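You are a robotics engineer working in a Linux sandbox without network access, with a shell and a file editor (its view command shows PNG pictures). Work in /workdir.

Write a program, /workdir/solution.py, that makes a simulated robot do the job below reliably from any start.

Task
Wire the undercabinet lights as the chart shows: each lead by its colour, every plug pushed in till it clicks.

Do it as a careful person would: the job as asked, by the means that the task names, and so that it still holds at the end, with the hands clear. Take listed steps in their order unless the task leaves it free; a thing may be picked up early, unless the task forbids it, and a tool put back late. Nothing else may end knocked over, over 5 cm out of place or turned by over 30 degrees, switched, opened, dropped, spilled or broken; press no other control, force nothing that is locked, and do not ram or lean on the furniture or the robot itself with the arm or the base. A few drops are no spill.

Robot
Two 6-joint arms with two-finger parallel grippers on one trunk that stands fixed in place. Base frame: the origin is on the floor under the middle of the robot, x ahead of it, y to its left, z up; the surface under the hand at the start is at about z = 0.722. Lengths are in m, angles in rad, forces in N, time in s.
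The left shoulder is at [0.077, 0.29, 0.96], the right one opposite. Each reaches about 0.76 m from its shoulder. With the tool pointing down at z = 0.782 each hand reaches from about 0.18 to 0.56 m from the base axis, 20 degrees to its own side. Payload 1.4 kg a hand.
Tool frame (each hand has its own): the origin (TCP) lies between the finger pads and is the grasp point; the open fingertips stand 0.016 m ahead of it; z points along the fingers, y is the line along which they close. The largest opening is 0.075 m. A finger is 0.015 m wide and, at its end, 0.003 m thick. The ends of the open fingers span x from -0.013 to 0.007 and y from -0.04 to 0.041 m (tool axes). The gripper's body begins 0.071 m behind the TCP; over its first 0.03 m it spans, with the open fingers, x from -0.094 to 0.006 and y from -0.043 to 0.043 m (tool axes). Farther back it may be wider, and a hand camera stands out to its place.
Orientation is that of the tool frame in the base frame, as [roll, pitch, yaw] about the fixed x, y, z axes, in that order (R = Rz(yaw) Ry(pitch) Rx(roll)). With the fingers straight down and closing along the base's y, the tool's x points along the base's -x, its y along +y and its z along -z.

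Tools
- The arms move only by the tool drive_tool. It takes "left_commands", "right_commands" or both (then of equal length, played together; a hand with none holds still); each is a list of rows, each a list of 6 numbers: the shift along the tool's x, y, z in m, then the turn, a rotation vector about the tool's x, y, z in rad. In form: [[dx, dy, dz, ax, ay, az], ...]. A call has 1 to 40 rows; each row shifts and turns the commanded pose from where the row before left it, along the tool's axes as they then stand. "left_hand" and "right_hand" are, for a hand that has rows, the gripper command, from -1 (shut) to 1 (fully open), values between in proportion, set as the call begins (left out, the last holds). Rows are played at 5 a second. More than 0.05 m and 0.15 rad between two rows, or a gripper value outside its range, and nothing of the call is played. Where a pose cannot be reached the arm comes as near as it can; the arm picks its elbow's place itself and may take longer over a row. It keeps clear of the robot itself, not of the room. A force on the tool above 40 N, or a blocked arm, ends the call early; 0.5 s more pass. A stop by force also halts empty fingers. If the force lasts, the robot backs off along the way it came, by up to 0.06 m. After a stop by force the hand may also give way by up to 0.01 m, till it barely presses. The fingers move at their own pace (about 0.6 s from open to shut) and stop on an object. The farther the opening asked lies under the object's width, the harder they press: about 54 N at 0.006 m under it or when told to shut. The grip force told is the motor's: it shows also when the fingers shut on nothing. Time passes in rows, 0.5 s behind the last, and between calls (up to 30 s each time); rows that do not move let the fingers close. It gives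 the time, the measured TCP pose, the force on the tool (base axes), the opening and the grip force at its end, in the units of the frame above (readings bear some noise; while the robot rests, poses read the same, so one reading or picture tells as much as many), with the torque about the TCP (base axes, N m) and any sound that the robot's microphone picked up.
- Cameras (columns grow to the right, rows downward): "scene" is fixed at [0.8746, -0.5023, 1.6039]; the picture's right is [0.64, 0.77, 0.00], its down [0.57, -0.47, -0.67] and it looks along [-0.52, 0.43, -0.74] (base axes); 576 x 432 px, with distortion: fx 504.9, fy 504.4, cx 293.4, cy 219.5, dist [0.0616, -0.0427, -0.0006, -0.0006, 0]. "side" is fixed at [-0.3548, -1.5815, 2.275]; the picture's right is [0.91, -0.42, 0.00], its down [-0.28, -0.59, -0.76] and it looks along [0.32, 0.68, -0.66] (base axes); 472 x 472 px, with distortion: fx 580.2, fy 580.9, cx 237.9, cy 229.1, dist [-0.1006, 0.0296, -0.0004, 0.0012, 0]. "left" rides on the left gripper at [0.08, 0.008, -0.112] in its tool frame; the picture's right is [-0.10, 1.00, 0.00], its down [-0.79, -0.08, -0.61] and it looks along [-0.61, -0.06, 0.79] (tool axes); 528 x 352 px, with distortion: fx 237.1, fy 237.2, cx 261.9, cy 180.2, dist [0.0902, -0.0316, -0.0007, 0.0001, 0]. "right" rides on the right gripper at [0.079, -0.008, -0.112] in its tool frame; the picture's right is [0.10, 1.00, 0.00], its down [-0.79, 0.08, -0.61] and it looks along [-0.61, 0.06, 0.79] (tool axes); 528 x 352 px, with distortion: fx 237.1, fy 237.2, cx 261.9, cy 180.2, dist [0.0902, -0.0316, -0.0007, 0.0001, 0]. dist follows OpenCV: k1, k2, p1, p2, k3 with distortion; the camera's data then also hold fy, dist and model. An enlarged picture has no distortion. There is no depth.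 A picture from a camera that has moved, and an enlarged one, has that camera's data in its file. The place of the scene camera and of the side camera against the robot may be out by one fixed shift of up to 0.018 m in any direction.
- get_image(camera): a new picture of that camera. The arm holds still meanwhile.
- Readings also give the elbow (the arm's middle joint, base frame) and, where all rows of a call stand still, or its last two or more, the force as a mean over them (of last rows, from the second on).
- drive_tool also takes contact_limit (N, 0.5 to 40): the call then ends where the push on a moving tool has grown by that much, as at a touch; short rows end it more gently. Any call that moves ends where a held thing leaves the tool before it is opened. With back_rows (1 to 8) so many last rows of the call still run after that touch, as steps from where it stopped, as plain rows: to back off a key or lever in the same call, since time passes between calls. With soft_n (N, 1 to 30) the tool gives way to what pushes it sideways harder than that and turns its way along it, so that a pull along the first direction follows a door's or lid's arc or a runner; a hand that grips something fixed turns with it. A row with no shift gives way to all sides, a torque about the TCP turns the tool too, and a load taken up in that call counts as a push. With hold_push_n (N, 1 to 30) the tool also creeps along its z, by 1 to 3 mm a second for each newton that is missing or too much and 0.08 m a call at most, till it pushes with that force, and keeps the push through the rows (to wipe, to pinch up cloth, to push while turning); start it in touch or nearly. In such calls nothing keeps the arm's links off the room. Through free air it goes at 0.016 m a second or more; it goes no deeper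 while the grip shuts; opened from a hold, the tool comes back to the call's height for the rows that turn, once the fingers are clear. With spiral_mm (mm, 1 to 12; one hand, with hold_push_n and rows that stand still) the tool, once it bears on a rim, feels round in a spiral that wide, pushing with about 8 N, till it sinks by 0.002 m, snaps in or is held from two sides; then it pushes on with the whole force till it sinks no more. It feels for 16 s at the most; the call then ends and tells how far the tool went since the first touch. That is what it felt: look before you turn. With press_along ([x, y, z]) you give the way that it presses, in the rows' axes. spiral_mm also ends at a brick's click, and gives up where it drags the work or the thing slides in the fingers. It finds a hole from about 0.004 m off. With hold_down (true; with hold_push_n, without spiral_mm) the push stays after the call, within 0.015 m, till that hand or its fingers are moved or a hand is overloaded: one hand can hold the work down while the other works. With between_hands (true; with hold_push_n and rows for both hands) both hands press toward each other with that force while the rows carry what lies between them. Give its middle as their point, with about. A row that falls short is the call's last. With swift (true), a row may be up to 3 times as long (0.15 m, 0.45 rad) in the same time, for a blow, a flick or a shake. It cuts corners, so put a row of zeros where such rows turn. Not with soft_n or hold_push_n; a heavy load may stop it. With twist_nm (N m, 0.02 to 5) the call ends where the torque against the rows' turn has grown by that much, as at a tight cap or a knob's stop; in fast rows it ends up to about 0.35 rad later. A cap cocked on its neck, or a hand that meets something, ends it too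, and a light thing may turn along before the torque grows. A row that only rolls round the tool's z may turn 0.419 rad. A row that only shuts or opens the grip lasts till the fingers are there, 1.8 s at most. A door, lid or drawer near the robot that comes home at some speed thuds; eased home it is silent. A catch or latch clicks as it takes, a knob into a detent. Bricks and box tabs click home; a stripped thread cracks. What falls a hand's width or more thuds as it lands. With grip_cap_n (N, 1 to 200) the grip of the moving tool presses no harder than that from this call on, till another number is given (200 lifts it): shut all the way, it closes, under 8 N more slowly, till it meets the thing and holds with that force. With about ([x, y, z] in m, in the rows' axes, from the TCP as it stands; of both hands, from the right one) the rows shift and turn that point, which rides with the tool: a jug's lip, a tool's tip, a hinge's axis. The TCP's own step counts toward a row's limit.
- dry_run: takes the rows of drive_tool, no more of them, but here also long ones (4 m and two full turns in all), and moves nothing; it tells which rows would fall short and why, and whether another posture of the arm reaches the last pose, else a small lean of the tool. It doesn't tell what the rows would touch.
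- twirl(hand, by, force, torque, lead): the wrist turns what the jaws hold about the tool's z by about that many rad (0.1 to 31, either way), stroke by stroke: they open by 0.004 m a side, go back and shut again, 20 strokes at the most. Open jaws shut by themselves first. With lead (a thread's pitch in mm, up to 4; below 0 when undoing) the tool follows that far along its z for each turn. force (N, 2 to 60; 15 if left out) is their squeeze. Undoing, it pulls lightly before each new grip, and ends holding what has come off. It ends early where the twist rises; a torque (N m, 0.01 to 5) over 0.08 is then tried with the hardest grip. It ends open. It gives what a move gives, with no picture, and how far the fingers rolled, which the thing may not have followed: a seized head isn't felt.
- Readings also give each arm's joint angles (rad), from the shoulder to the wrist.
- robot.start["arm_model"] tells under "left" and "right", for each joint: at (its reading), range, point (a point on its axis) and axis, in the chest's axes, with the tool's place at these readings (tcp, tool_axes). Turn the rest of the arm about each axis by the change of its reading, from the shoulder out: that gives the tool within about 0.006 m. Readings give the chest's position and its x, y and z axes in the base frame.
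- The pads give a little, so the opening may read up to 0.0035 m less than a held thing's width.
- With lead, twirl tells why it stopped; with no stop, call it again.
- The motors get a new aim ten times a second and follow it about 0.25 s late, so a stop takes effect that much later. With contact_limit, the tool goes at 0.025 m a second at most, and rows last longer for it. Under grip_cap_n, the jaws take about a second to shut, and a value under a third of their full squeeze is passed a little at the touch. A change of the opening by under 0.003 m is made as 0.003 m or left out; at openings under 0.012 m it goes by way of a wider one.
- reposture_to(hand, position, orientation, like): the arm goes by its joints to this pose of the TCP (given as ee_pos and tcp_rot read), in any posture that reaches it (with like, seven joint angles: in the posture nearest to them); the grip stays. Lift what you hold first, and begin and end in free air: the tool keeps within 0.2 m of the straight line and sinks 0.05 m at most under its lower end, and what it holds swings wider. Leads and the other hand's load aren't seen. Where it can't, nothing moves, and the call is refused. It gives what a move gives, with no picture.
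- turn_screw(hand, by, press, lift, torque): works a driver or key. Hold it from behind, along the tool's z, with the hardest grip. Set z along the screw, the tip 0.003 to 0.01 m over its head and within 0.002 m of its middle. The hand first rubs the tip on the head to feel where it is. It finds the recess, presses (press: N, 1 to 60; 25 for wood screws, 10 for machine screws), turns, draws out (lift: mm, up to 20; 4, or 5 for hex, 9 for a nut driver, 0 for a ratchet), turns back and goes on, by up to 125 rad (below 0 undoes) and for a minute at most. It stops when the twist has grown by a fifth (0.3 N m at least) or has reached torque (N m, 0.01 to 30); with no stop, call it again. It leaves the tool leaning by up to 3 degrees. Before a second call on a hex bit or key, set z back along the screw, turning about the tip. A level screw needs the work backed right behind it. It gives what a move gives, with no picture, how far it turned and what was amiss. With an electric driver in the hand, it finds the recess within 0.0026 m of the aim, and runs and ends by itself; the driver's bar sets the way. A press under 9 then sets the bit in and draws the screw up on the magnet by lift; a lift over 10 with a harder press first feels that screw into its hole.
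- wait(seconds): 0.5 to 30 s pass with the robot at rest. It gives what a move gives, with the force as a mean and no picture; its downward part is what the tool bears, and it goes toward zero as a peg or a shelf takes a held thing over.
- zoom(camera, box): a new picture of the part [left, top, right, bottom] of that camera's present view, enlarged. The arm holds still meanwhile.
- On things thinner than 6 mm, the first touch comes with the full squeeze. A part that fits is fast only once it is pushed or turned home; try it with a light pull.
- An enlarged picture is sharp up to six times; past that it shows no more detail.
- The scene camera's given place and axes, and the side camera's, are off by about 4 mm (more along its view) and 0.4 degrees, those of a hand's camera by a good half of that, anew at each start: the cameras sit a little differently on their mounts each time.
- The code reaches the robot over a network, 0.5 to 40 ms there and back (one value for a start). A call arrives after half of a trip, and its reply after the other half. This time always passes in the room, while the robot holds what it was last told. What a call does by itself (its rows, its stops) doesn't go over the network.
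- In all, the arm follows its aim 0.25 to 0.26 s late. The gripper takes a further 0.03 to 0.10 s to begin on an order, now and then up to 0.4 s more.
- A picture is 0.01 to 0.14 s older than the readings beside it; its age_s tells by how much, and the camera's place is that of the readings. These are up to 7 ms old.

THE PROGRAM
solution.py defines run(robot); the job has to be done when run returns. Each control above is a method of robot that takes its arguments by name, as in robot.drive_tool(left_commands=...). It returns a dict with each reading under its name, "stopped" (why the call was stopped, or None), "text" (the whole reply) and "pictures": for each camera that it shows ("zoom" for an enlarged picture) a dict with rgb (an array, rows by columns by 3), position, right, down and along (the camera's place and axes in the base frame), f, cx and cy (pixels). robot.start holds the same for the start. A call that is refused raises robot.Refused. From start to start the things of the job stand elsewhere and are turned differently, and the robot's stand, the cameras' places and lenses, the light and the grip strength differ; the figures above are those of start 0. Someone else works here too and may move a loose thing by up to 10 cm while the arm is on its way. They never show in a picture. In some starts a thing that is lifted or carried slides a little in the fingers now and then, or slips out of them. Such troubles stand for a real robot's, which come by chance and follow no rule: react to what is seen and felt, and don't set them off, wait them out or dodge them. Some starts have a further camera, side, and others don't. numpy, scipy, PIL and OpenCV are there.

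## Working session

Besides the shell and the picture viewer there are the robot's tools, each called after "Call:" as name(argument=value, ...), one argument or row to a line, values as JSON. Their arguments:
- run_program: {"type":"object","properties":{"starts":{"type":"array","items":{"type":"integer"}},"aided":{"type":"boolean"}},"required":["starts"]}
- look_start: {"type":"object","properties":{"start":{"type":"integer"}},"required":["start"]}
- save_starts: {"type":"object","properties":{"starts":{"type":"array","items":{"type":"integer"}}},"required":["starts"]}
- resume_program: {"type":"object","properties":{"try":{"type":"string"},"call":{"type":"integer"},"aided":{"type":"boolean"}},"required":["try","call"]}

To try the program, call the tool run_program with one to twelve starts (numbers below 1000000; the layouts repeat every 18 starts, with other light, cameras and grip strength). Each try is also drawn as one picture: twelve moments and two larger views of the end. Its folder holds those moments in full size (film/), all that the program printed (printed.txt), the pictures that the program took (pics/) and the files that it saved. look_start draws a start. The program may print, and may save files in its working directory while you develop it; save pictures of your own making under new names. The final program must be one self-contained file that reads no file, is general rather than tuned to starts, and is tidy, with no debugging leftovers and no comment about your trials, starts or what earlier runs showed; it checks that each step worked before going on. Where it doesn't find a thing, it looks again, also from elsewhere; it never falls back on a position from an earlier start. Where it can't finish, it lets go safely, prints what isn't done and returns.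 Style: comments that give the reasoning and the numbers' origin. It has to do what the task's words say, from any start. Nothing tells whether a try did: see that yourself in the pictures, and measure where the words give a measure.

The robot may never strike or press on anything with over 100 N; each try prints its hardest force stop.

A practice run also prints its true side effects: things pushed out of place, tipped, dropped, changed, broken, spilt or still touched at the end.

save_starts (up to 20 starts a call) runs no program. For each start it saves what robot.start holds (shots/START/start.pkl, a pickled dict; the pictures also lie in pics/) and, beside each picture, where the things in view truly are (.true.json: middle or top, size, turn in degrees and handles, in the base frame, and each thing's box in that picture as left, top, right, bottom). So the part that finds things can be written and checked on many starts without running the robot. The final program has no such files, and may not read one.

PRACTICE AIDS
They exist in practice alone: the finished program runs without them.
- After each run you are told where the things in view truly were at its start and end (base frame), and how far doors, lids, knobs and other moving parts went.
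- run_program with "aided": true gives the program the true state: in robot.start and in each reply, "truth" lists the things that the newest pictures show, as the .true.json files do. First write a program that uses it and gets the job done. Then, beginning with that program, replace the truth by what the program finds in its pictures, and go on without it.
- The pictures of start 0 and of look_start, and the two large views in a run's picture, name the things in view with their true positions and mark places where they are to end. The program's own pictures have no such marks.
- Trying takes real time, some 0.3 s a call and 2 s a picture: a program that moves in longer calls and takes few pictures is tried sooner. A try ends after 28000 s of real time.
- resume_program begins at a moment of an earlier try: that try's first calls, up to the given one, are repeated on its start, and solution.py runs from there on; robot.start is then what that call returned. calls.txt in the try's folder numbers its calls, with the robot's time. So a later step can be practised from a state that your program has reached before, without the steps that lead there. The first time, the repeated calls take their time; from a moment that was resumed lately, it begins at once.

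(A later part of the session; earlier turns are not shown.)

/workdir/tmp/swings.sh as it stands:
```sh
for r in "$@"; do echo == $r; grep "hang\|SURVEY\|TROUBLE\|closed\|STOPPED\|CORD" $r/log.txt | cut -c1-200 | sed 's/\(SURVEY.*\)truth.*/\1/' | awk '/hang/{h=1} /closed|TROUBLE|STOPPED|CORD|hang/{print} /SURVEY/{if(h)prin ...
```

Call:
run_program(
  starts=[3,5,8,13,16,21,1,2,7,9,6,10],
  aided=true,
)

```text
start 3: the program ran to its end; ended at 150 s after 93 calls; force stops 0; side effects: none; picture: runs/021_start3/film.png
truly, at the start (base frame, m): red lead middle [0.408, 0.5, 0.725]; red plug middle [0.302, 0.578, 0.729], turned -117.0 degrees; red plug middle [0.283, 0.54, 0.729], turned -117.0 degrees; blue lead middle [0.412, 0.251, 0.749]; blue plug middle [0.38, 0.374, 0.729], turned -121.0 degrees; blue plug middle [0.358, 0.338, 0.729], turned -121.0 degrees; green lead middle [0.423, -0.199, 0.725]; green plug middle [0.293, -0.166, 0.729], turned -86.0 degrees; green plug middle [0.296, -0.208, 0.729], turned -86.0 degrees; yellow lead middle [0.554, -0.299, 0.725]; yellow plug middle [0.423, -0.286, 0.729], turned -86.0 degrees; yellow plug middle [0.426, -0.328, 0.729], turned -86.0 degrees
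truly, at the end (base frame, m): red lead middle [0.408, 0.5, 0.725]; red plug middle [0.302, 0.578, 0.729], turned -117.0 degrees; red plug middle [0.283, 0.54, 0.729], turned -117.0 degrees; blue lead middle [0.365, 0.304, 0.752]; blue plug middle [0.323, 0.155, 0.735], turned 11.0 degrees; blue plug middle [0.33, 0.264, 0.729], turned 31.0 degrees; green lead middle [0.222, -0.03, 0.725]; green plug middle [0.338, -0.126, 0.729], turned 75.0 degrees; green plug middle [0.322, 0.065, 0.732], turned 165.0 degrees; yellow lead middle [0.554, -0.299, 0.725]; yellow plug middle [0.423, -0.286, 0.729], turned -86.0 degrees; yellow plug middle [0.426, -0.328, 0.729], turned -86.0 degrees

start 5: the program ran to its end; ended at 149 s after 94 calls; force stops 0; side effects: none; picture: runs/021_start5/film.png
truly, at the start (base frame, m): red lead middle [0.56, 0.331, 0.725]; red plug middle [0.439, 0.382, 0.729], turned -104.0 degrees; red plug middle [0.429, 0.342, 0.729], turned -104.0 degrees; blue lead middle [0.392, 0.195, 0.725]; blue plug middle [0.267, 0.153, 0.729], turned -62.0 degrees; blue plug middle [0.287, 0.116, 0.729], turned -62.0 degrees; green lead middle [0.394, -0.466, 0.725]; green plug middle [0.296, -0.378, 0.729], turned -123.0 degrees; green plug middle [0.273, -0.413, 0.729], turned -123.0 degrees; yellow lead middle [0.398, -0.437, 0.727]; yellow plug middle [0.28, -0.488, 0.729], turned -57.0 degrees; yellow plug middle [0.303, -0.523, 0.729], turned -57.0 degrees
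truly, at the end (base frame, m): red lead middle [0.56, 0.331, 0.725]; red plug middle [0.439, 0.382, 0.729], turned -104.0 degrees; red plug middle [0.429, 0.342, 0.729], turned -104.0 degrees; blue lead middle [0.28, 0.056, 0.726]; blue plug middle [0.371, -0.065, 0.732], turned 26.0 degrees; blue plug middle [0.405, 0.148, 0.729], turned 119.0 degrees; green lead middle [0.268, -0.24, 0.727]; green plug middle [0.384, -0.347, 0.729], turned 57.0 degrees; green plug middle [0.374, -0.131, 0.734], turned 140.0 degrees; yellow lead middle [0.425, -0.49, 0.726]; yellow plug middle [0.295, -0.494, 0.729], turned -81.0 degrees; yellow plug middle [0.304, -0.526, 0.729], turned -79.0 degrees

start 8: the program ran to its end; ended at 151 s after 94 calls; force stops 0; side effects: none; picture: runs/021_start8/film.png
truly, at the start (base frame, m): red lead middle [0.552, 0.393, 0.725]; red plug middle [0.429, 0.44, 0.729], turned -101.0 degrees; red plug middle [0.42, 0.399, 0.729], turned -101.0 degrees; blue lead middle [0.375, 0.341, 0.725]; blue plug middle [0.263, 0.402, 0.729], turned -118.0 degrees; blue plug middle [0.244, 0.365, 0.729], turned -118.0 degrees; green lead middle [0.451, -0.313, 0.726]; green plug middle [0.319, -0.297, 0.729], turned -81.0 degrees; green plug middle [0.325, -0.338, 0.729], turned -81.0 degrees; yellow lead middle [0.36, -0.374, 0.725]; yellow plug middle [0.233, -0.409, 0.729], turned -65.0 degrees; yellow plug middle [0.25, -0.447, 0.729], turned -65.0 degrees
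truly, at the end (base frame, m): red lead middle [0.552, 0.393, 0.725]; red plug middle [0.429, 0.44, 0.729], turned -101.0 degrees; red plug middle [0.42, 0.399, 0.729], turned -101.0 degrees; blue lead middle [0.222, 0.142, 0.726]; blue plug middle [0.322, 0.038, 0.734], turned 25.0 degrees; blue plug middle [0.342, 0.236, 0.729], turned 99.0 degrees; green lead middle [0.271, -0.114, 0.731]; green plug middle [0.303, -0.257, 0.729], turned -176.0 degrees; green plug middle [0.338, -0.037, 0.732], turned -89.0 degrees; yellow lead middle [0.36, -0.374, 0.725]; yellow plug middle [0.233, -0.409, 0.729], turned -65.0 degrees; yellow plug middle [0.25, -0.447, 0.729], turned -65.0 degrees

start 13: the program ran to its end; ended at 150 s after 94 calls; force stops 0; side effects: none; picture: runs/021_start13/film.png
truly, at the start (base frame, m): red lead middle [0.541, 0.332, 0.725]; red plug middle [0.411, 0.355, 0.729], turned -91.0 degrees; red plug middle [0.411, 0.313, 0.729], turned -91.0 degrees; blue lead middle [0.425, 0.308, 0.751]; blue plug middle [0.313, 0.365, 0.729], turned -104.0 degrees; blue plug middle [0.302, 0.324, 0.729], turned -104.0 degrees; green lead middle [0.419, -0.342, 0.725]; green plug middle [0.304, -0.277, 0.729], turned -110.0 degrees; green plug middle [0.289, -0.316, 0.729], turned -110.0 degrees; yellow lead middle [0.545, -0.511, 0.725]; yellow plug middle [0.425, -0.459, 0.729], turned -104.0 degrees; yellow plug middle [0.414, -0.5, 0.729], turned -104.0 degrees
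truly, at the end (base frame, m): red lead middle [0.541, 0.332, 0.725]; red plug middle [0.411, 0.355, 0.729], turned -91.0 degrees; red plug middle [0.411, 0.313, 0.729], turned -91.0 degrees; blue lead middle [0.274, 0.076, 0.731]; blue plug middle [0.341, 0.046, 0.731], turned -83.0 degrees; blue plug middle [0.335, 0.198, 0.729], turned -29.0 degrees; green lead middle [0.218, -0.151, 0.726]; green plug middle [0.34, -0.242, 0.729], turned 74.0 degrees; green plug middle [0.32, -0.033, 0.732], turned 149.0 degrees; yellow lead middle [0.545, -0.511, 0.725]; yellow plug middle [0.425, -0.459, 0.729], turned -104.0 degrees; yellow plug middle [0.414, -0.5, 0.729], turned -104.0 degrees

start 16: the program ran to its end; ended at 145 s after 90 calls; force stops 0; side effects: none; picture: runs/021_start16/film.png
truly, at the start (base frame, m): red lead middle [0.448, 0.402, 0.725]; red plug middle [0.316, 0.408, 0.729], turned -83.0 degrees; red plug middle [0.321, 0.366, 0.729], turned -83.0 degrees; blue lead middle [0.482, 0.196, 0.751]; blue plug middle [0.39, 0.265, 0.729], turned -110.0 degrees; blue plug middle [0.375, 0.225, 0.729], turned -110.0 degrees; green lead middle [0.458, -0.367, 0.725]; green plug middle [0.352, -0.287, 0.729], turned -101.0 degrees; green plug middle [0.344, -0.328, 0.729], turned -101.0 degrees; yellow lead middle [0.542, -0.479, 0.725]; yellow plug middle [0.414, -0.507, 0.729], turned -69.0 degrees; yellow plug middle [0.429, -0.546, 0.729], turned -69.0 degrees
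truly, at the end (base frame, m): red lead middle [0.448, 0.402, 0.725]; red plug middle [0.316, 0.408, 0.729], turned -83.0 degrees; red plug middle [0.321, 0.366, 0.729], turned -83.0 degrees; blue lead middle [0.232, 0.12, 0.727]; blue plug middle [0.319, -0.01, 0.731], turned 24.0 degrees; blue plug middle [0.354, 0.171, 0.731], turned 110.0 degrees; green lead middle [0.231, -0.193, 0.725]; green plug middle [0.348, -0.29, 0.729], turned 85.0 degrees; green plug middle [0.322, -0.086, 0.732], turned 163.0 degrees; yellow lead middle [0.542, -0.479, 0.725]; yellow plug middle [0.414, -0.507, 0.729], turned -69.0 degrees; yellow plug middle [0.429, -0.546, 0.729], turned -69.0 degrees

start 21: the program ran to its end; ended at 123 s after 85 calls; force stops 1, the hardest at 40 N; side effects: none; picture: runs/021_start21/film.png
truly, at the start (base frame, m): red lead middle [0.408, 0.5, 0.725]; red plug middle [0.302, 0.578, 0.729], turned -117.0 degrees; red plug middle [0.283, 0.541, 0.729], turned -117.0 degrees; blue lead middle [0.412, 0.251, 0.749]; blue plug middle [0.38, 0.374, 0.729], turned -121.0 degrees; blue plug middle [0.358, 0.338, 0.729], turned -121.0 degrees; green lead middle [0.423, -0.199, 0.725]; green plug middle [0.293, -0.166, 0.729], turned -86.0 degrees; green plug middle [0.296, -0.208, 0.729], turned -86.0 degrees; yellow lead middle [0.554, -0.298, 0.725]; yellow plug middle [0.423, -0.286, 0.729], turned -86.0 degrees; yellow plug middle [0.426, -0.328, 0.729], turned -86.0 degrees
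truly, at the end (base frame, m): red lead middle [0.408, 0.5, 0.725]; red plug middle [0.302, 0.578, 0.729], turned -117.0 degrees; red plug middle [0.283, 0.541, 0.729], turned -117.0 degrees; blue lead middle [0.412, 0.25, 0.749]; blue plug middle [0.379, 0.372, 0.729], turned -121.0 degrees; blue plug middle [0.358, 0.338, 0.729], turned -121.0 degrees; green lead middle [0.226, -0.047, 0.725]; green plug middle [0.348, -0.13, 0.729], turned 88.0 degrees; green plug middle [0.322, 0.063, 0.732], turned 169.0 degrees; yellow lead middle [0.554, -0.298, 0.725]; yellow plug middle [0.423, -0.286, 0.729], turned -86.0 degrees; yellow plug middle [0.426, -0.328, 0.729], turned -86.0 degrees
Trying anew: the left arm was stopped: stopped in row 1 (left hand): the force on the tool passed its limit at 40 N (the readings are from after the stop); the commanded pose is now the measured one

start 1: the program ran to its end; ended at 151 s after 92 calls; force stops 0; side effects: none; picture: runs/021_start1/film.png
truly, at the start (base frame, m): red lead middle [0.596, 0.629, 0.725]; red plug middle [0.477, 0.574, 0.729], turned -56.0 degrees; red plug middle [0.5, 0.539, 0.729], turned -56.0 degrees; blue lead middle [0.572, 0.456, 0.725]; blue plug middle [0.442, 0.472, 0.729], turned -88.0 degrees; blue plug middle [0.443, 0.43, 0.729], turned -88.0 degrees; green lead middle [0.436, -0.191, 0.725]; green plug middle [0.333, -0.11, 0.729], turned -119.0 degrees; green plug middle [0.312, -0.146, 0.729], turned -119.0 degrees; yellow lead middle [0.465, -0.339, 0.725]; yellow plug middle [0.341, -0.296, 0.729], turned -100.0 degrees; yellow plug middle [0.334, -0.337, 0.729], turned -100.0 degrees
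truly, at the end (base frame, m): red lead middle [0.596, 0.629, 0.725]; red plug middle [0.477, 0.574, 0.729], turned -56.0 degrees; red plug middle [0.5, 0.539, 0.729], turned -56.0 degrees; blue lead middle [0.302, 0.225, 0.728]; blue plug middle [0.374, 0.143, 0.731], turned -99.0 degrees; blue plug middle [0.373, 0.349, 0.729], turned -30.0 degrees; green lead middle [0.275, -0.048, 0.726]; green plug middle [0.401, -0.138, 0.729], turned 62.0 degrees; green plug middle [0.37, 0.071, 0.731], turned 150.0 degrees; yellow lead middle [0.465, -0.339, 0.725]; yellow plug middle [0.341, -0.296, 0.729], turned -100.0 degrees; yellow plug middle [0.334, -0.337, 0.729], turned -100.0 degrees

start 2: the program ran to its end; ended at 147 s after 94 calls; force stops 0; side effects: none; picture: runs/021_start2/film.png
truly, at the start (base frame, m): red lead middle [0.463, 0.491, 0.725]; red plug middle [0.332, 0.504, 0.729], turned -87.0 degrees; red plug middle [0.334, 0.462, 0.729], turned -87.0 degrees; blue lead middle [0.473, 0.394, 0.725]; blue plug middle [0.357, 0.332, 0.729], turned -53.0 degrees; blue plug middle [0.382, 0.298, 0.729], turned -53.0 degrees; green lead middle [0.396, -0.294, 0.725]; green plug middle [0.3, -0.203, 0.729], turned -124.0 degrees; green plug middle [0.277, -0.238, 0.729], turned -124.0 degrees; yellow lead middle [0.404, -0.408, 0.725]; yellow plug middle [0.273, -0.422, 0.729], turned -75.0 degrees; yellow plug middle [0.284, -0.462, 0.729], turned -75.0 degrees; wiring chart middle [0.72, 0.137, 0.855], turned -70.0 degrees
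truly, at the end (base frame, m): red lead middle [0.463, 0.491, 0.725]; red plug middle [0.332, 0.504, 0.729], turned -87.0 degrees; red plug middle [0.334, 0.462, 0.729], turned -87.0 degrees; blue lead middle [0.217, 0.158, 0.726]; blue plug middle [0.322, 0.04, 0.731], turned 31.0 degrees; blue plug middle [0.337, 0.255, 0.729], turned 111.0 degrees; green lead middle [0.234, -0.156, 0.726]; green plug middle [0.366, -0.235, 0.729], turned 68.0 degrees; green plug middle [0.321, -0.031, 0.731], turned 157.0 degrees; yellow lead middle [0.404, -0.408, 0.725]; yellow plug middle [0.273, -0.422, 0.729], turned -75.0 degrees; yellow plug middle [0.284, -0.462, 0.729], turned -75.0 degrees

start 7: the program ran to its end; ended at 147 s after 91 calls; force stops 0; side effects: none; picture: runs/021_start7/film.png
truly, at the start (base frame, m): red lead middle [0.552, 0.377, 0.725]; red plug middle [0.42, 0.379, 0.729], turned -82.0 degrees; red plug middle [0.426, 0.338, 0.729], turned -82.0 degrees; blue lead middle [0.447, 0.3, 0.725]; blue plug middle [0.316, 0.299, 0.729], turned -80.0 degrees; blue plug middle [0.323, 0.258, 0.729], turned -80.0 degrees; green lead middle [0.432, -0.373, 0.725]; green plug middle [0.32, -0.299, 0.729], turned -90.0 degrees; green plug middle [0.32, -0.341, 0.729], turned -90.0 degrees; yellow lead middle [0.396, -0.511, 0.725]; yellow plug middle [0.271, -0.471, 0.729], turned -98.0 degrees; yellow plug middle [0.265, -0.513, 0.729], turned -98.0 degrees
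truly, at the end (base frame, m): red lead middle [0.552, 0.377, 0.725]; red plug middle [0.42, 0.379, 0.729], turned -82.0 degrees; red plug middle [0.426, 0.338, 0.729], turned -82.0 degrees; blue lead middle [0.318, 0.031, 0.729]; blue plug middle [0.38, -0.057, 0.731], turned -99.0 degrees; blue plug middle [0.394, 0.152, 0.729], turned -30.0 degrees; green lead middle [0.269, -0.213, 0.725]; green plug middle [0.362, -0.329, 0.729], turned 79.0 degrees; green plug middle [0.373, -0.139, 0.732], turned 169.0 degrees; yellow lead middle [0.396, -0.511, 0.725]; yellow plug middle [0.271, -0.471, 0.729], turned -98.0 degrees; yellow plug middle [0.265, -0.513, 0.729], turned -98.0 degrees

start 9: the program ran to its end; ended at 148 s after 92 calls; force stops 0; side effects: none; picture: runs/021_start9/film.png
truly, at the start (base frame, m): red lead middle [0.402, 0.548, 0.725]; red plug middle [0.277, 0.505, 0.729], turned -62.0 degrees; red plug middle [0.297, 0.468, 0.729], turned -62.0 degrees; blue lead middle [0.447, 0.39, 0.725]; blue plug middle [0.319, 0.422, 0.729], turned -95.0 degrees; blue plug middle [0.316, 0.38, 0.729], turned -95.0 degrees; green lead middle [0.486, -0.312, 0.725]; green plug middle [0.38, -0.235, 0.729], turned -117.0 degrees; green plug middle [0.36, -0.272, 0.729], turned -117.0 degrees; yellow lead middle [0.395, -0.442, 0.725]; yellow plug middle [0.3, -0.35, 0.729], turned -125.0 degrees; yellow plug middle [0.276, -0.385, 0.729], turned -125.0 degrees
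truly, at the end (base frame, m): red lead middle [0.402, 0.548, 0.725]; red plug middle [0.277, 0.505, 0.729], turned -62.0 degrees; red plug middle [0.297, 0.468, 0.729], turned -62.0 degrees; blue lead middle [0.295, 0.18, 0.741]; blue plug middle [0.377, 0.092, 0.729], turned -78.0 degrees; blue plug middle [0.403, 0.268, 0.729], turned 60.0 degrees; green lead middle [0.274, -0.097, 0.726]; green plug middle [0.398, -0.194, 0.729], turned 59.0 degrees; green plug middle [0.369, 0.021, 0.732], turned 152.0 degrees; yellow lead middle [0.395, -0.442, 0.725]; yellow plug middle [0.3, -0.35, 0.729], turned -125.0 degrees; yellow plug middle [0.276, -0.385, 0.729], turned -125.0 degrees

start 6: the program ran to its end; ended at 155 s after 95 calls; force stops 0; side effects: none; picture: runs/021_start6/film.png
truly, at the start (base frame, m): red lead middle [0.643, 0.51, 0.725]; red plug middle [0.521, 0.56, 0.729], turned -103.0 degrees; red plug middle [0.512, 0.52, 0.729], turned -103.0 degrees; blue lead middle [0.5, 0.391, 0.726]; blue plug middle [0.451, 0.35, 0.729], turned -120.0 degrees; blue plug middle [0.43, 0.313, 0.729], turned -120.0 degrees; green lead middle [0.55, -0.205, 0.725]; green plug middle [0.419, -0.185, 0.729], turned -89.0 degrees; green plug middle [0.42, -0.227, 0.729], turned -89.0 degrees; yellow lead middle [0.532, -0.369, 0.725]; yellow plug middle [0.405, -0.337, 0.729], turned -95.0 degrees; yellow plug middle [0.401, -0.379, 0.729], turned -95.0 degrees
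truly, at the end (base frame, m): red lead middle [0.643, 0.51, 0.725]; red plug middle [0.521, 0.56, 0.729], turned -103.0 degrees; red plug middle [0.512, 0.52, 0.729], turned -103.0 degrees; blue lead middle [0.337, 0.196, 0.725]; blue plug middle [0.42, 0.143, 0.729], turned -4.0 degrees; blue plug middle [0.409, 0.29, 0.729], turned 57.0 degrees; green lead middle [0.363, -0.021, 0.729]; green plug middle [0.432, -0.148, 0.729], turned -152.0 degrees; green plug middle [0.429, 0.061, 0.731], turned -78.0 degrees; yellow lead middle [0.532, -0.369, 0.725]; yellow plug middle [0.405, -0.337, 0.729], turned -95.0 degrees; yellow plug middle [0.401, -0.379, 0.729], turned -95.0 degrees

start 10: the program ran to its end; ended at 149 s after 91 calls; force stops 0; side effects: none; picture: runs/021_start10/film.png
truly, at the start (base frame, m): red lead middle [0.414, 0.519, 0.725]; red plug middle [0.292, 0.569, 0.729], turned -103.0 degrees; red plug middle [0.283, 0.528, 0.729], turned -103.0 degrees; blue lead middle [0.489, 0.421, 0.725]; blue plug middle [0.374, 0.458, 0.729], turned -117.0 degrees; blue plug middle [0.355, 0.421, 0.729], turned -117.0 degrees; green lead middle [0.483, -0.222, 0.725]; green plug middle [0.362, -0.164, 0.729], turned -99.0 degrees; green plug middle [0.356, -0.205, 0.729], turned -99.0 degrees; yellow lead middle [0.486, -0.297, 0.725]; yellow plug middle [0.356, -0.273, 0.729], turned -91.0 degrees; yellow plug middle [0.355, -0.315, 0.729], turned -91.0 degrees
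truly, at the end (base frame, m): red lead middle [0.414, 0.519, 0.725]; red plug middle [0.292, 0.569, 0.729], turned -103.0 degrees; red plug middle [0.283, 0.528, 0.729], turned -103.0 degrees; blue lead middle [0.216, 0.247, 0.726]; blue plug middle [0.321, 0.142, 0.734], turned 27.0 degrees; blue plug middle [0.33, 0.344, 0.729], turned 89.0 degrees; green lead middle [0.224, -0.036, 0.725]; green plug middle [0.343, -0.132, 0.729], turned 67.0 degrees; green plug middle [0.322, 0.068, 0.731], turned 157.0 degrees; yellow lead middle [0.486, -0.297, 0.725]; yellow plug middle [0.356, -0.273, 0.729], turned -91.0 degrees; yellow plug middle [0.355, -0.315, 0.729], turned -91.0 degrees
```

```bash
cd /workdir && bash tmp/swings.sh runs/021_start* | grep -v "^\[[0-9]*\] hang"; grep "^\[2[3-9]\]\|^\[3[0-5]\]" runs/021_start21/log.txt | cut -c1-220; sed -n 24,33p runs/021_start21/calls.txt
```

```text
== runs/021_start1
[28] closed 0.0129 [-1.   1.7  0.8  0.3  0.2 -0.2] [-6.4 -2.7  5.7] 0.032
[44] SURVEY blue [-105.3   40.8    8.7  -98.4   -6.5   -2.8] [-105.9  247.     7.2   60.2    0.8    1.5] 
[75] closed 0.0132 [-0.   0.1 -0.1 -0.1 -0.  -0.1] [3.  1.3 2.1] 0.032
[91] SURVEY green [-109.   -31.     8.9   60.1    8.4    0.7] [ -78.7 -240.3    7.1  -28.3   -0.5   -0.8] 
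== runs/021_start10
[28] closed 0.013 [-0.2  0.2  1.2  0.5  0.4 -0.2] [ 2.9 -0.3  6.7] 0.032
[44] SURVEY blue [-107.6   39.7   11.4  -67.5   10.4  -24.4] [-99.6 241.1   7.3  -1.    1.3  -0.8] 
[74] closed 0.013 [ 0.6 -0.2 -0.1  0.2 -0.2 -0.3] [-2.4 -0.4  5.2] 0.022
[90] SURVEY green [-107.   -34.2    9.5   67.8    6.1   11. ] [ -86.  -234.9    7.1  -23.6   -0.3   -1.5] 
== runs/021_start13
[32] closed 0.013 [-0.1  1.   0.6  0.3  0.4  0. ] [-4.2 -0.4  2.2] 0.032
[48] SURVEY blue [-87.8  43.4   8.7 -82.4  -6.6  -2.8] [-94.5 195.3   7.3  60.8   1.1   1.4] 
[77] closed 0.013 [ 0.3 -0.2  0.5  0.  -0.2 -0.2] [-0.1  0.   3. ] 0.032
[93] SURVEY green [-108.8  -35.4    9.9   59.4   13.4    0.2] [ -88.9 -244.1    7.2  -16.2    1.2   -0.7] 
== runs/021_start16
[28] closed 0.013 [ 0.  -1.4 -0.4 -0.1 -0.2  0.1] [-2.2  0.6  5.8] 0.032
[44] SURVEY blue [-109.9   37.5    9.4  -65.5    0.6  -28.1] [-74.7 218.7   9.3  20.1   0.4  26.8] 
[73] closed 0.013 [-0.8  0.4 -0.1  0.1  0.  -0.1] [ 4.9 -0.6  2.4] 0.032
[89] SURVEY green [-107.8  -39.     9.8   73.3    3.9   21. ] [ -81.1 -241.7    7.4   -5.5    1.6    1.4] 
== runs/021_start2
[30] closed 0.013 [-0.9 -0.5  0.2 -0.1  0.5  0.2] [3.7 0.8 7.2] 0.032
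[46] SURVEY blue [-107.4   38.     9.2  -59.     8.9   -2. ] [-92.2 252.5   7.1  21.5  -0.1  -1.5] 
[77] closed 0.0131 [ 0.4  0.   1.2 -0.1  0.  -0.2] [-0.   0.3  3.9] 0.032
[93] SURVEY green [-107.8  -33.5    8.7   67.1    7.2    0.9] [ -63.3 -236.9    7.4  -22.    -1.1   -2. ] 
== runs/021_start21
[28] STOPPED stops so far: 1, the hardest at 40 N / stopped in row 1 (left hand): the force on the tool passed its limit at 40 N (the readings are from after the stop); the commanded pose is now the m
[28] TROUBLE the left arm was stopped: stopped in row 1 (left hand): the force on the tool passed its limit at 40 N (the readings are from after the stop); the commanded pose is now the measured one
[68] closed 0.013 [ 0.2  0.7 -0.2  0.2  0.1 -0. ] [ 1.5 -0.8  3.5] 0.032
[84] SURVEY green [-107.1  -39.3    9.4   78.5    0.4   29.5] [ -80.8 -232.3    7.3   -2.     1.8    0.2] 
== runs/021_start3
[29] closed 0.0132 [ 1.2 -0.2 -0.1 -0.1 -0.2 -0. ] [-3.4 -0.   3.1] 0.032
[45] SURVEY blue [-105.7   52.6   12.7  -79.5   27.9   -1.3] [-99.6 162.    7.4 -58.7   1.4  -1.6] 
[76] closed 0.013 [-0.7 -0.1  0.1  0.1  0.3 -0.5] [4.  1.4 7.2] 0.032
[92] SURVEY green [-106.9  -37.4    9.4   75.4    0.1   30.1] [ -91.5 -228.     7.7  -15.4    1.8   -3.7] 
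== runs/021_start5
[32] closed 0.013 [ 0.2 -1.6  0.   0.1  0.2 -0. ] [-0.1  1.1 -0.3] 0.032
[48] SURVEY blue [-108.4   32.5    9.5  -64.3   11.    -0.7] [-74.2 245.4   7.3  29.5  -1.4   1.2] 
[77] closed 0.013 [ 1.3 -0.4 -0.6  0.2  0.2  0.1] [-3.9  0.6  3.6] 0.032
[93] SURVEY green [-105.5  -33.7   11.2   50.    20.1    0.1] [ -94.9 -249.     7.7  -32.6   -3.2   -0.5] 
== runs/021_start6
[29] closed 0.0129 [-1.2  0.9 -0.6  0.3  0.3  0.3] [ 4.9 -0.3  1.8] 0.032
[45] SURVEY blue [-109.4   41.     7.2  -93.8    0.8   -1.7] [-120.6  187.1    7.2  -33.4    0.5   -1.5] 
[78] closed 0.0129 [ 0.3 -0.5  0.4 -0.1  0.  -0.1] [-7.2 -1.5  2.2] 0.032
[94] SURVEY green [-101.4  -41.6    9.1  101.9   -8.2    2.5] [ -98.1 -249.9    7.2  -62.     0.7   -1.2] 
== runs/021_start7
[28] closed 0.0132 [ 0.1 -0.5  0.1 -0.   0.1  0.4] [-1.6 -0.   3. ] 0.032
[44] SURVEY blue [-99.3  40.6   9.  -98.7  -8.4  -1.9] [-85.9 249.7   7.   59.5   0.4   0.4] 
[74] closed 0.013 [ 0.1 -0.3  0.2 -0.  -0.2 -0.5] [1.1 1.4 2.5] 0.032
[90] SURVEY green [-106.2  -41.2    9.8   79.     1.4   32.8] [-117.  -231.2    7.3  -11.2    1.2    1.1] 
== runs/021_start8
[32] closed 0.0132 [ 0.3  1.4 -0.4  0.3 -0.2 -0.1] [-1.8 -0.2  0.4] 0.032
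[48] SURVEY blue [-106.6   35.9   11.7  -70.5   10.   -31.6] [-87.  232.9   7.3   9.6   1.4  -1.1] 
[77] closed 0.0132 [-0.   0.1 -0.6 -0.   0.2 -0.3] [-4.1 -0.   3.4] 0.027
[93] SURVEY green [-91.  -39.5   9.4  90.1  -9.9   1.8] [-126.3 -258.6    7.5  -85.7    2.    -1.3] 
== runs/021_start9
[29] closed 0.013 [-0.1 -0.1  0.4  0.1 -0.   0.1] [ 0.4 -1.2  3.3] 0.032
[45] SURVEY blue [-102.5   39.4    7.3  -90.1    1.    -1.5] [-75.8 215.4   7.4  35.6   1.9   0.4] 
[75] closed 0.013 [ 0.7  0.3 -0.5  0.   0.1 -0.3] [ 1.3 -0.5  2.1] 0.032
[91] SURVEY green [-109.8  -30.8    9.6   61.7   11.6    0.6] [ -81.2 -245.7    7.   -31.2    0.6   -0.2] 
[23] SURVEY blue [-71.6 234.9   7.4 149.7  -1.4   1.9] [-49.9 270.8   7.4 149.6  -1.1   2.2] truth [ -48.  270.    7. -121.   90.] [ -70.  234.    7. -121.   90.]
[25] spot blue [-49.9 270.8 149.6] [-49.8 269.3   7.3 149.3   0.7  -1.9] 128 0.97
[25] edge roll -0.03 -0.0
[28] STOPPED stops so far: 1, the hardest at 40 N / stopped in row 1 (left hand): the force on the tool passed its limit at 40 N (the readings are from after the stop); the commanded pose is now the measured one
[28] TROUBLE the left arm was stopped: stopped in row 1 (left hand): the force on the tool passed its limit at 40 N (the readings are from after the stop); the commanded pose is now the measured one
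[33] learn 477 0.82 3.8 [ 1.2  0.1 -0.2  0.1  0.1  0. ]
[35] spot blue [-50. 268. 150.] [-50.8 269.    7.4 150.   -1.    2.2] 132 0.97
24 41.1 s drive_tool
25 41.1 s zoom
26 42.8 s drive_tool
27 43.9 s drive_tool
28 44.8 s drive_tool
29 44.8 s get_image
30 46.4 s drive_tool
31 47.7 s drive_tool
32 50.4 s drive_tool
33 50.5 s get_image
```

```bash
cd /workdir && cat dev/build.sh && wc -l src/* dev/*.py && ls runs | tail -30
```

```text
#!/bin/bash
# usage: build.sh extra files...   (concatenates the library and the given files into solution.py)
cd /workdir; cat src/a_geom.py src/b_vision.py src/c_plugs.py src/d_arm.py src/e_job.py "$@" > solution.py; python3 -m py_compile solution.py && wc -l solution.py
   118 src/a_geom.py
   299 src/b_vision.py
   233 src/c_plugs.py
   302 src/d_arm.py
   679 src/e_job.py
    39 dev/base0.py
    70 dev/base1.py
    56 dev/dbg.py
   401 dev/e_job_v1.py
   624 dev/e_job_v2.py
    16 dev/peek.py
     9 dev/swingtest.py
   144 dev/track0.py
    45 dev/x1.py
    46 dev/x2.py
    63 dev/x3.py
    10 dev/x4.py
    51 dev/x5.py
    16 dev/x6.py
    63 dev/xc.py
    52 dev/xr.py
    18 dev/y1.py
  3354 total
017_start3
017_start4
017_start5
017_start6
018_start1
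018_start13
018_start16
018_start2
018_start21
018_start23
018_start26
018_start3
018_start5
018_start7
018_start8
018_start9
019_start21
020_start16
021_start1
021_start10
021_start13
021_start16
021_start2
021_start21
021_start3
021_start5
021_start6
021_start7
021_start8
021_start9
```

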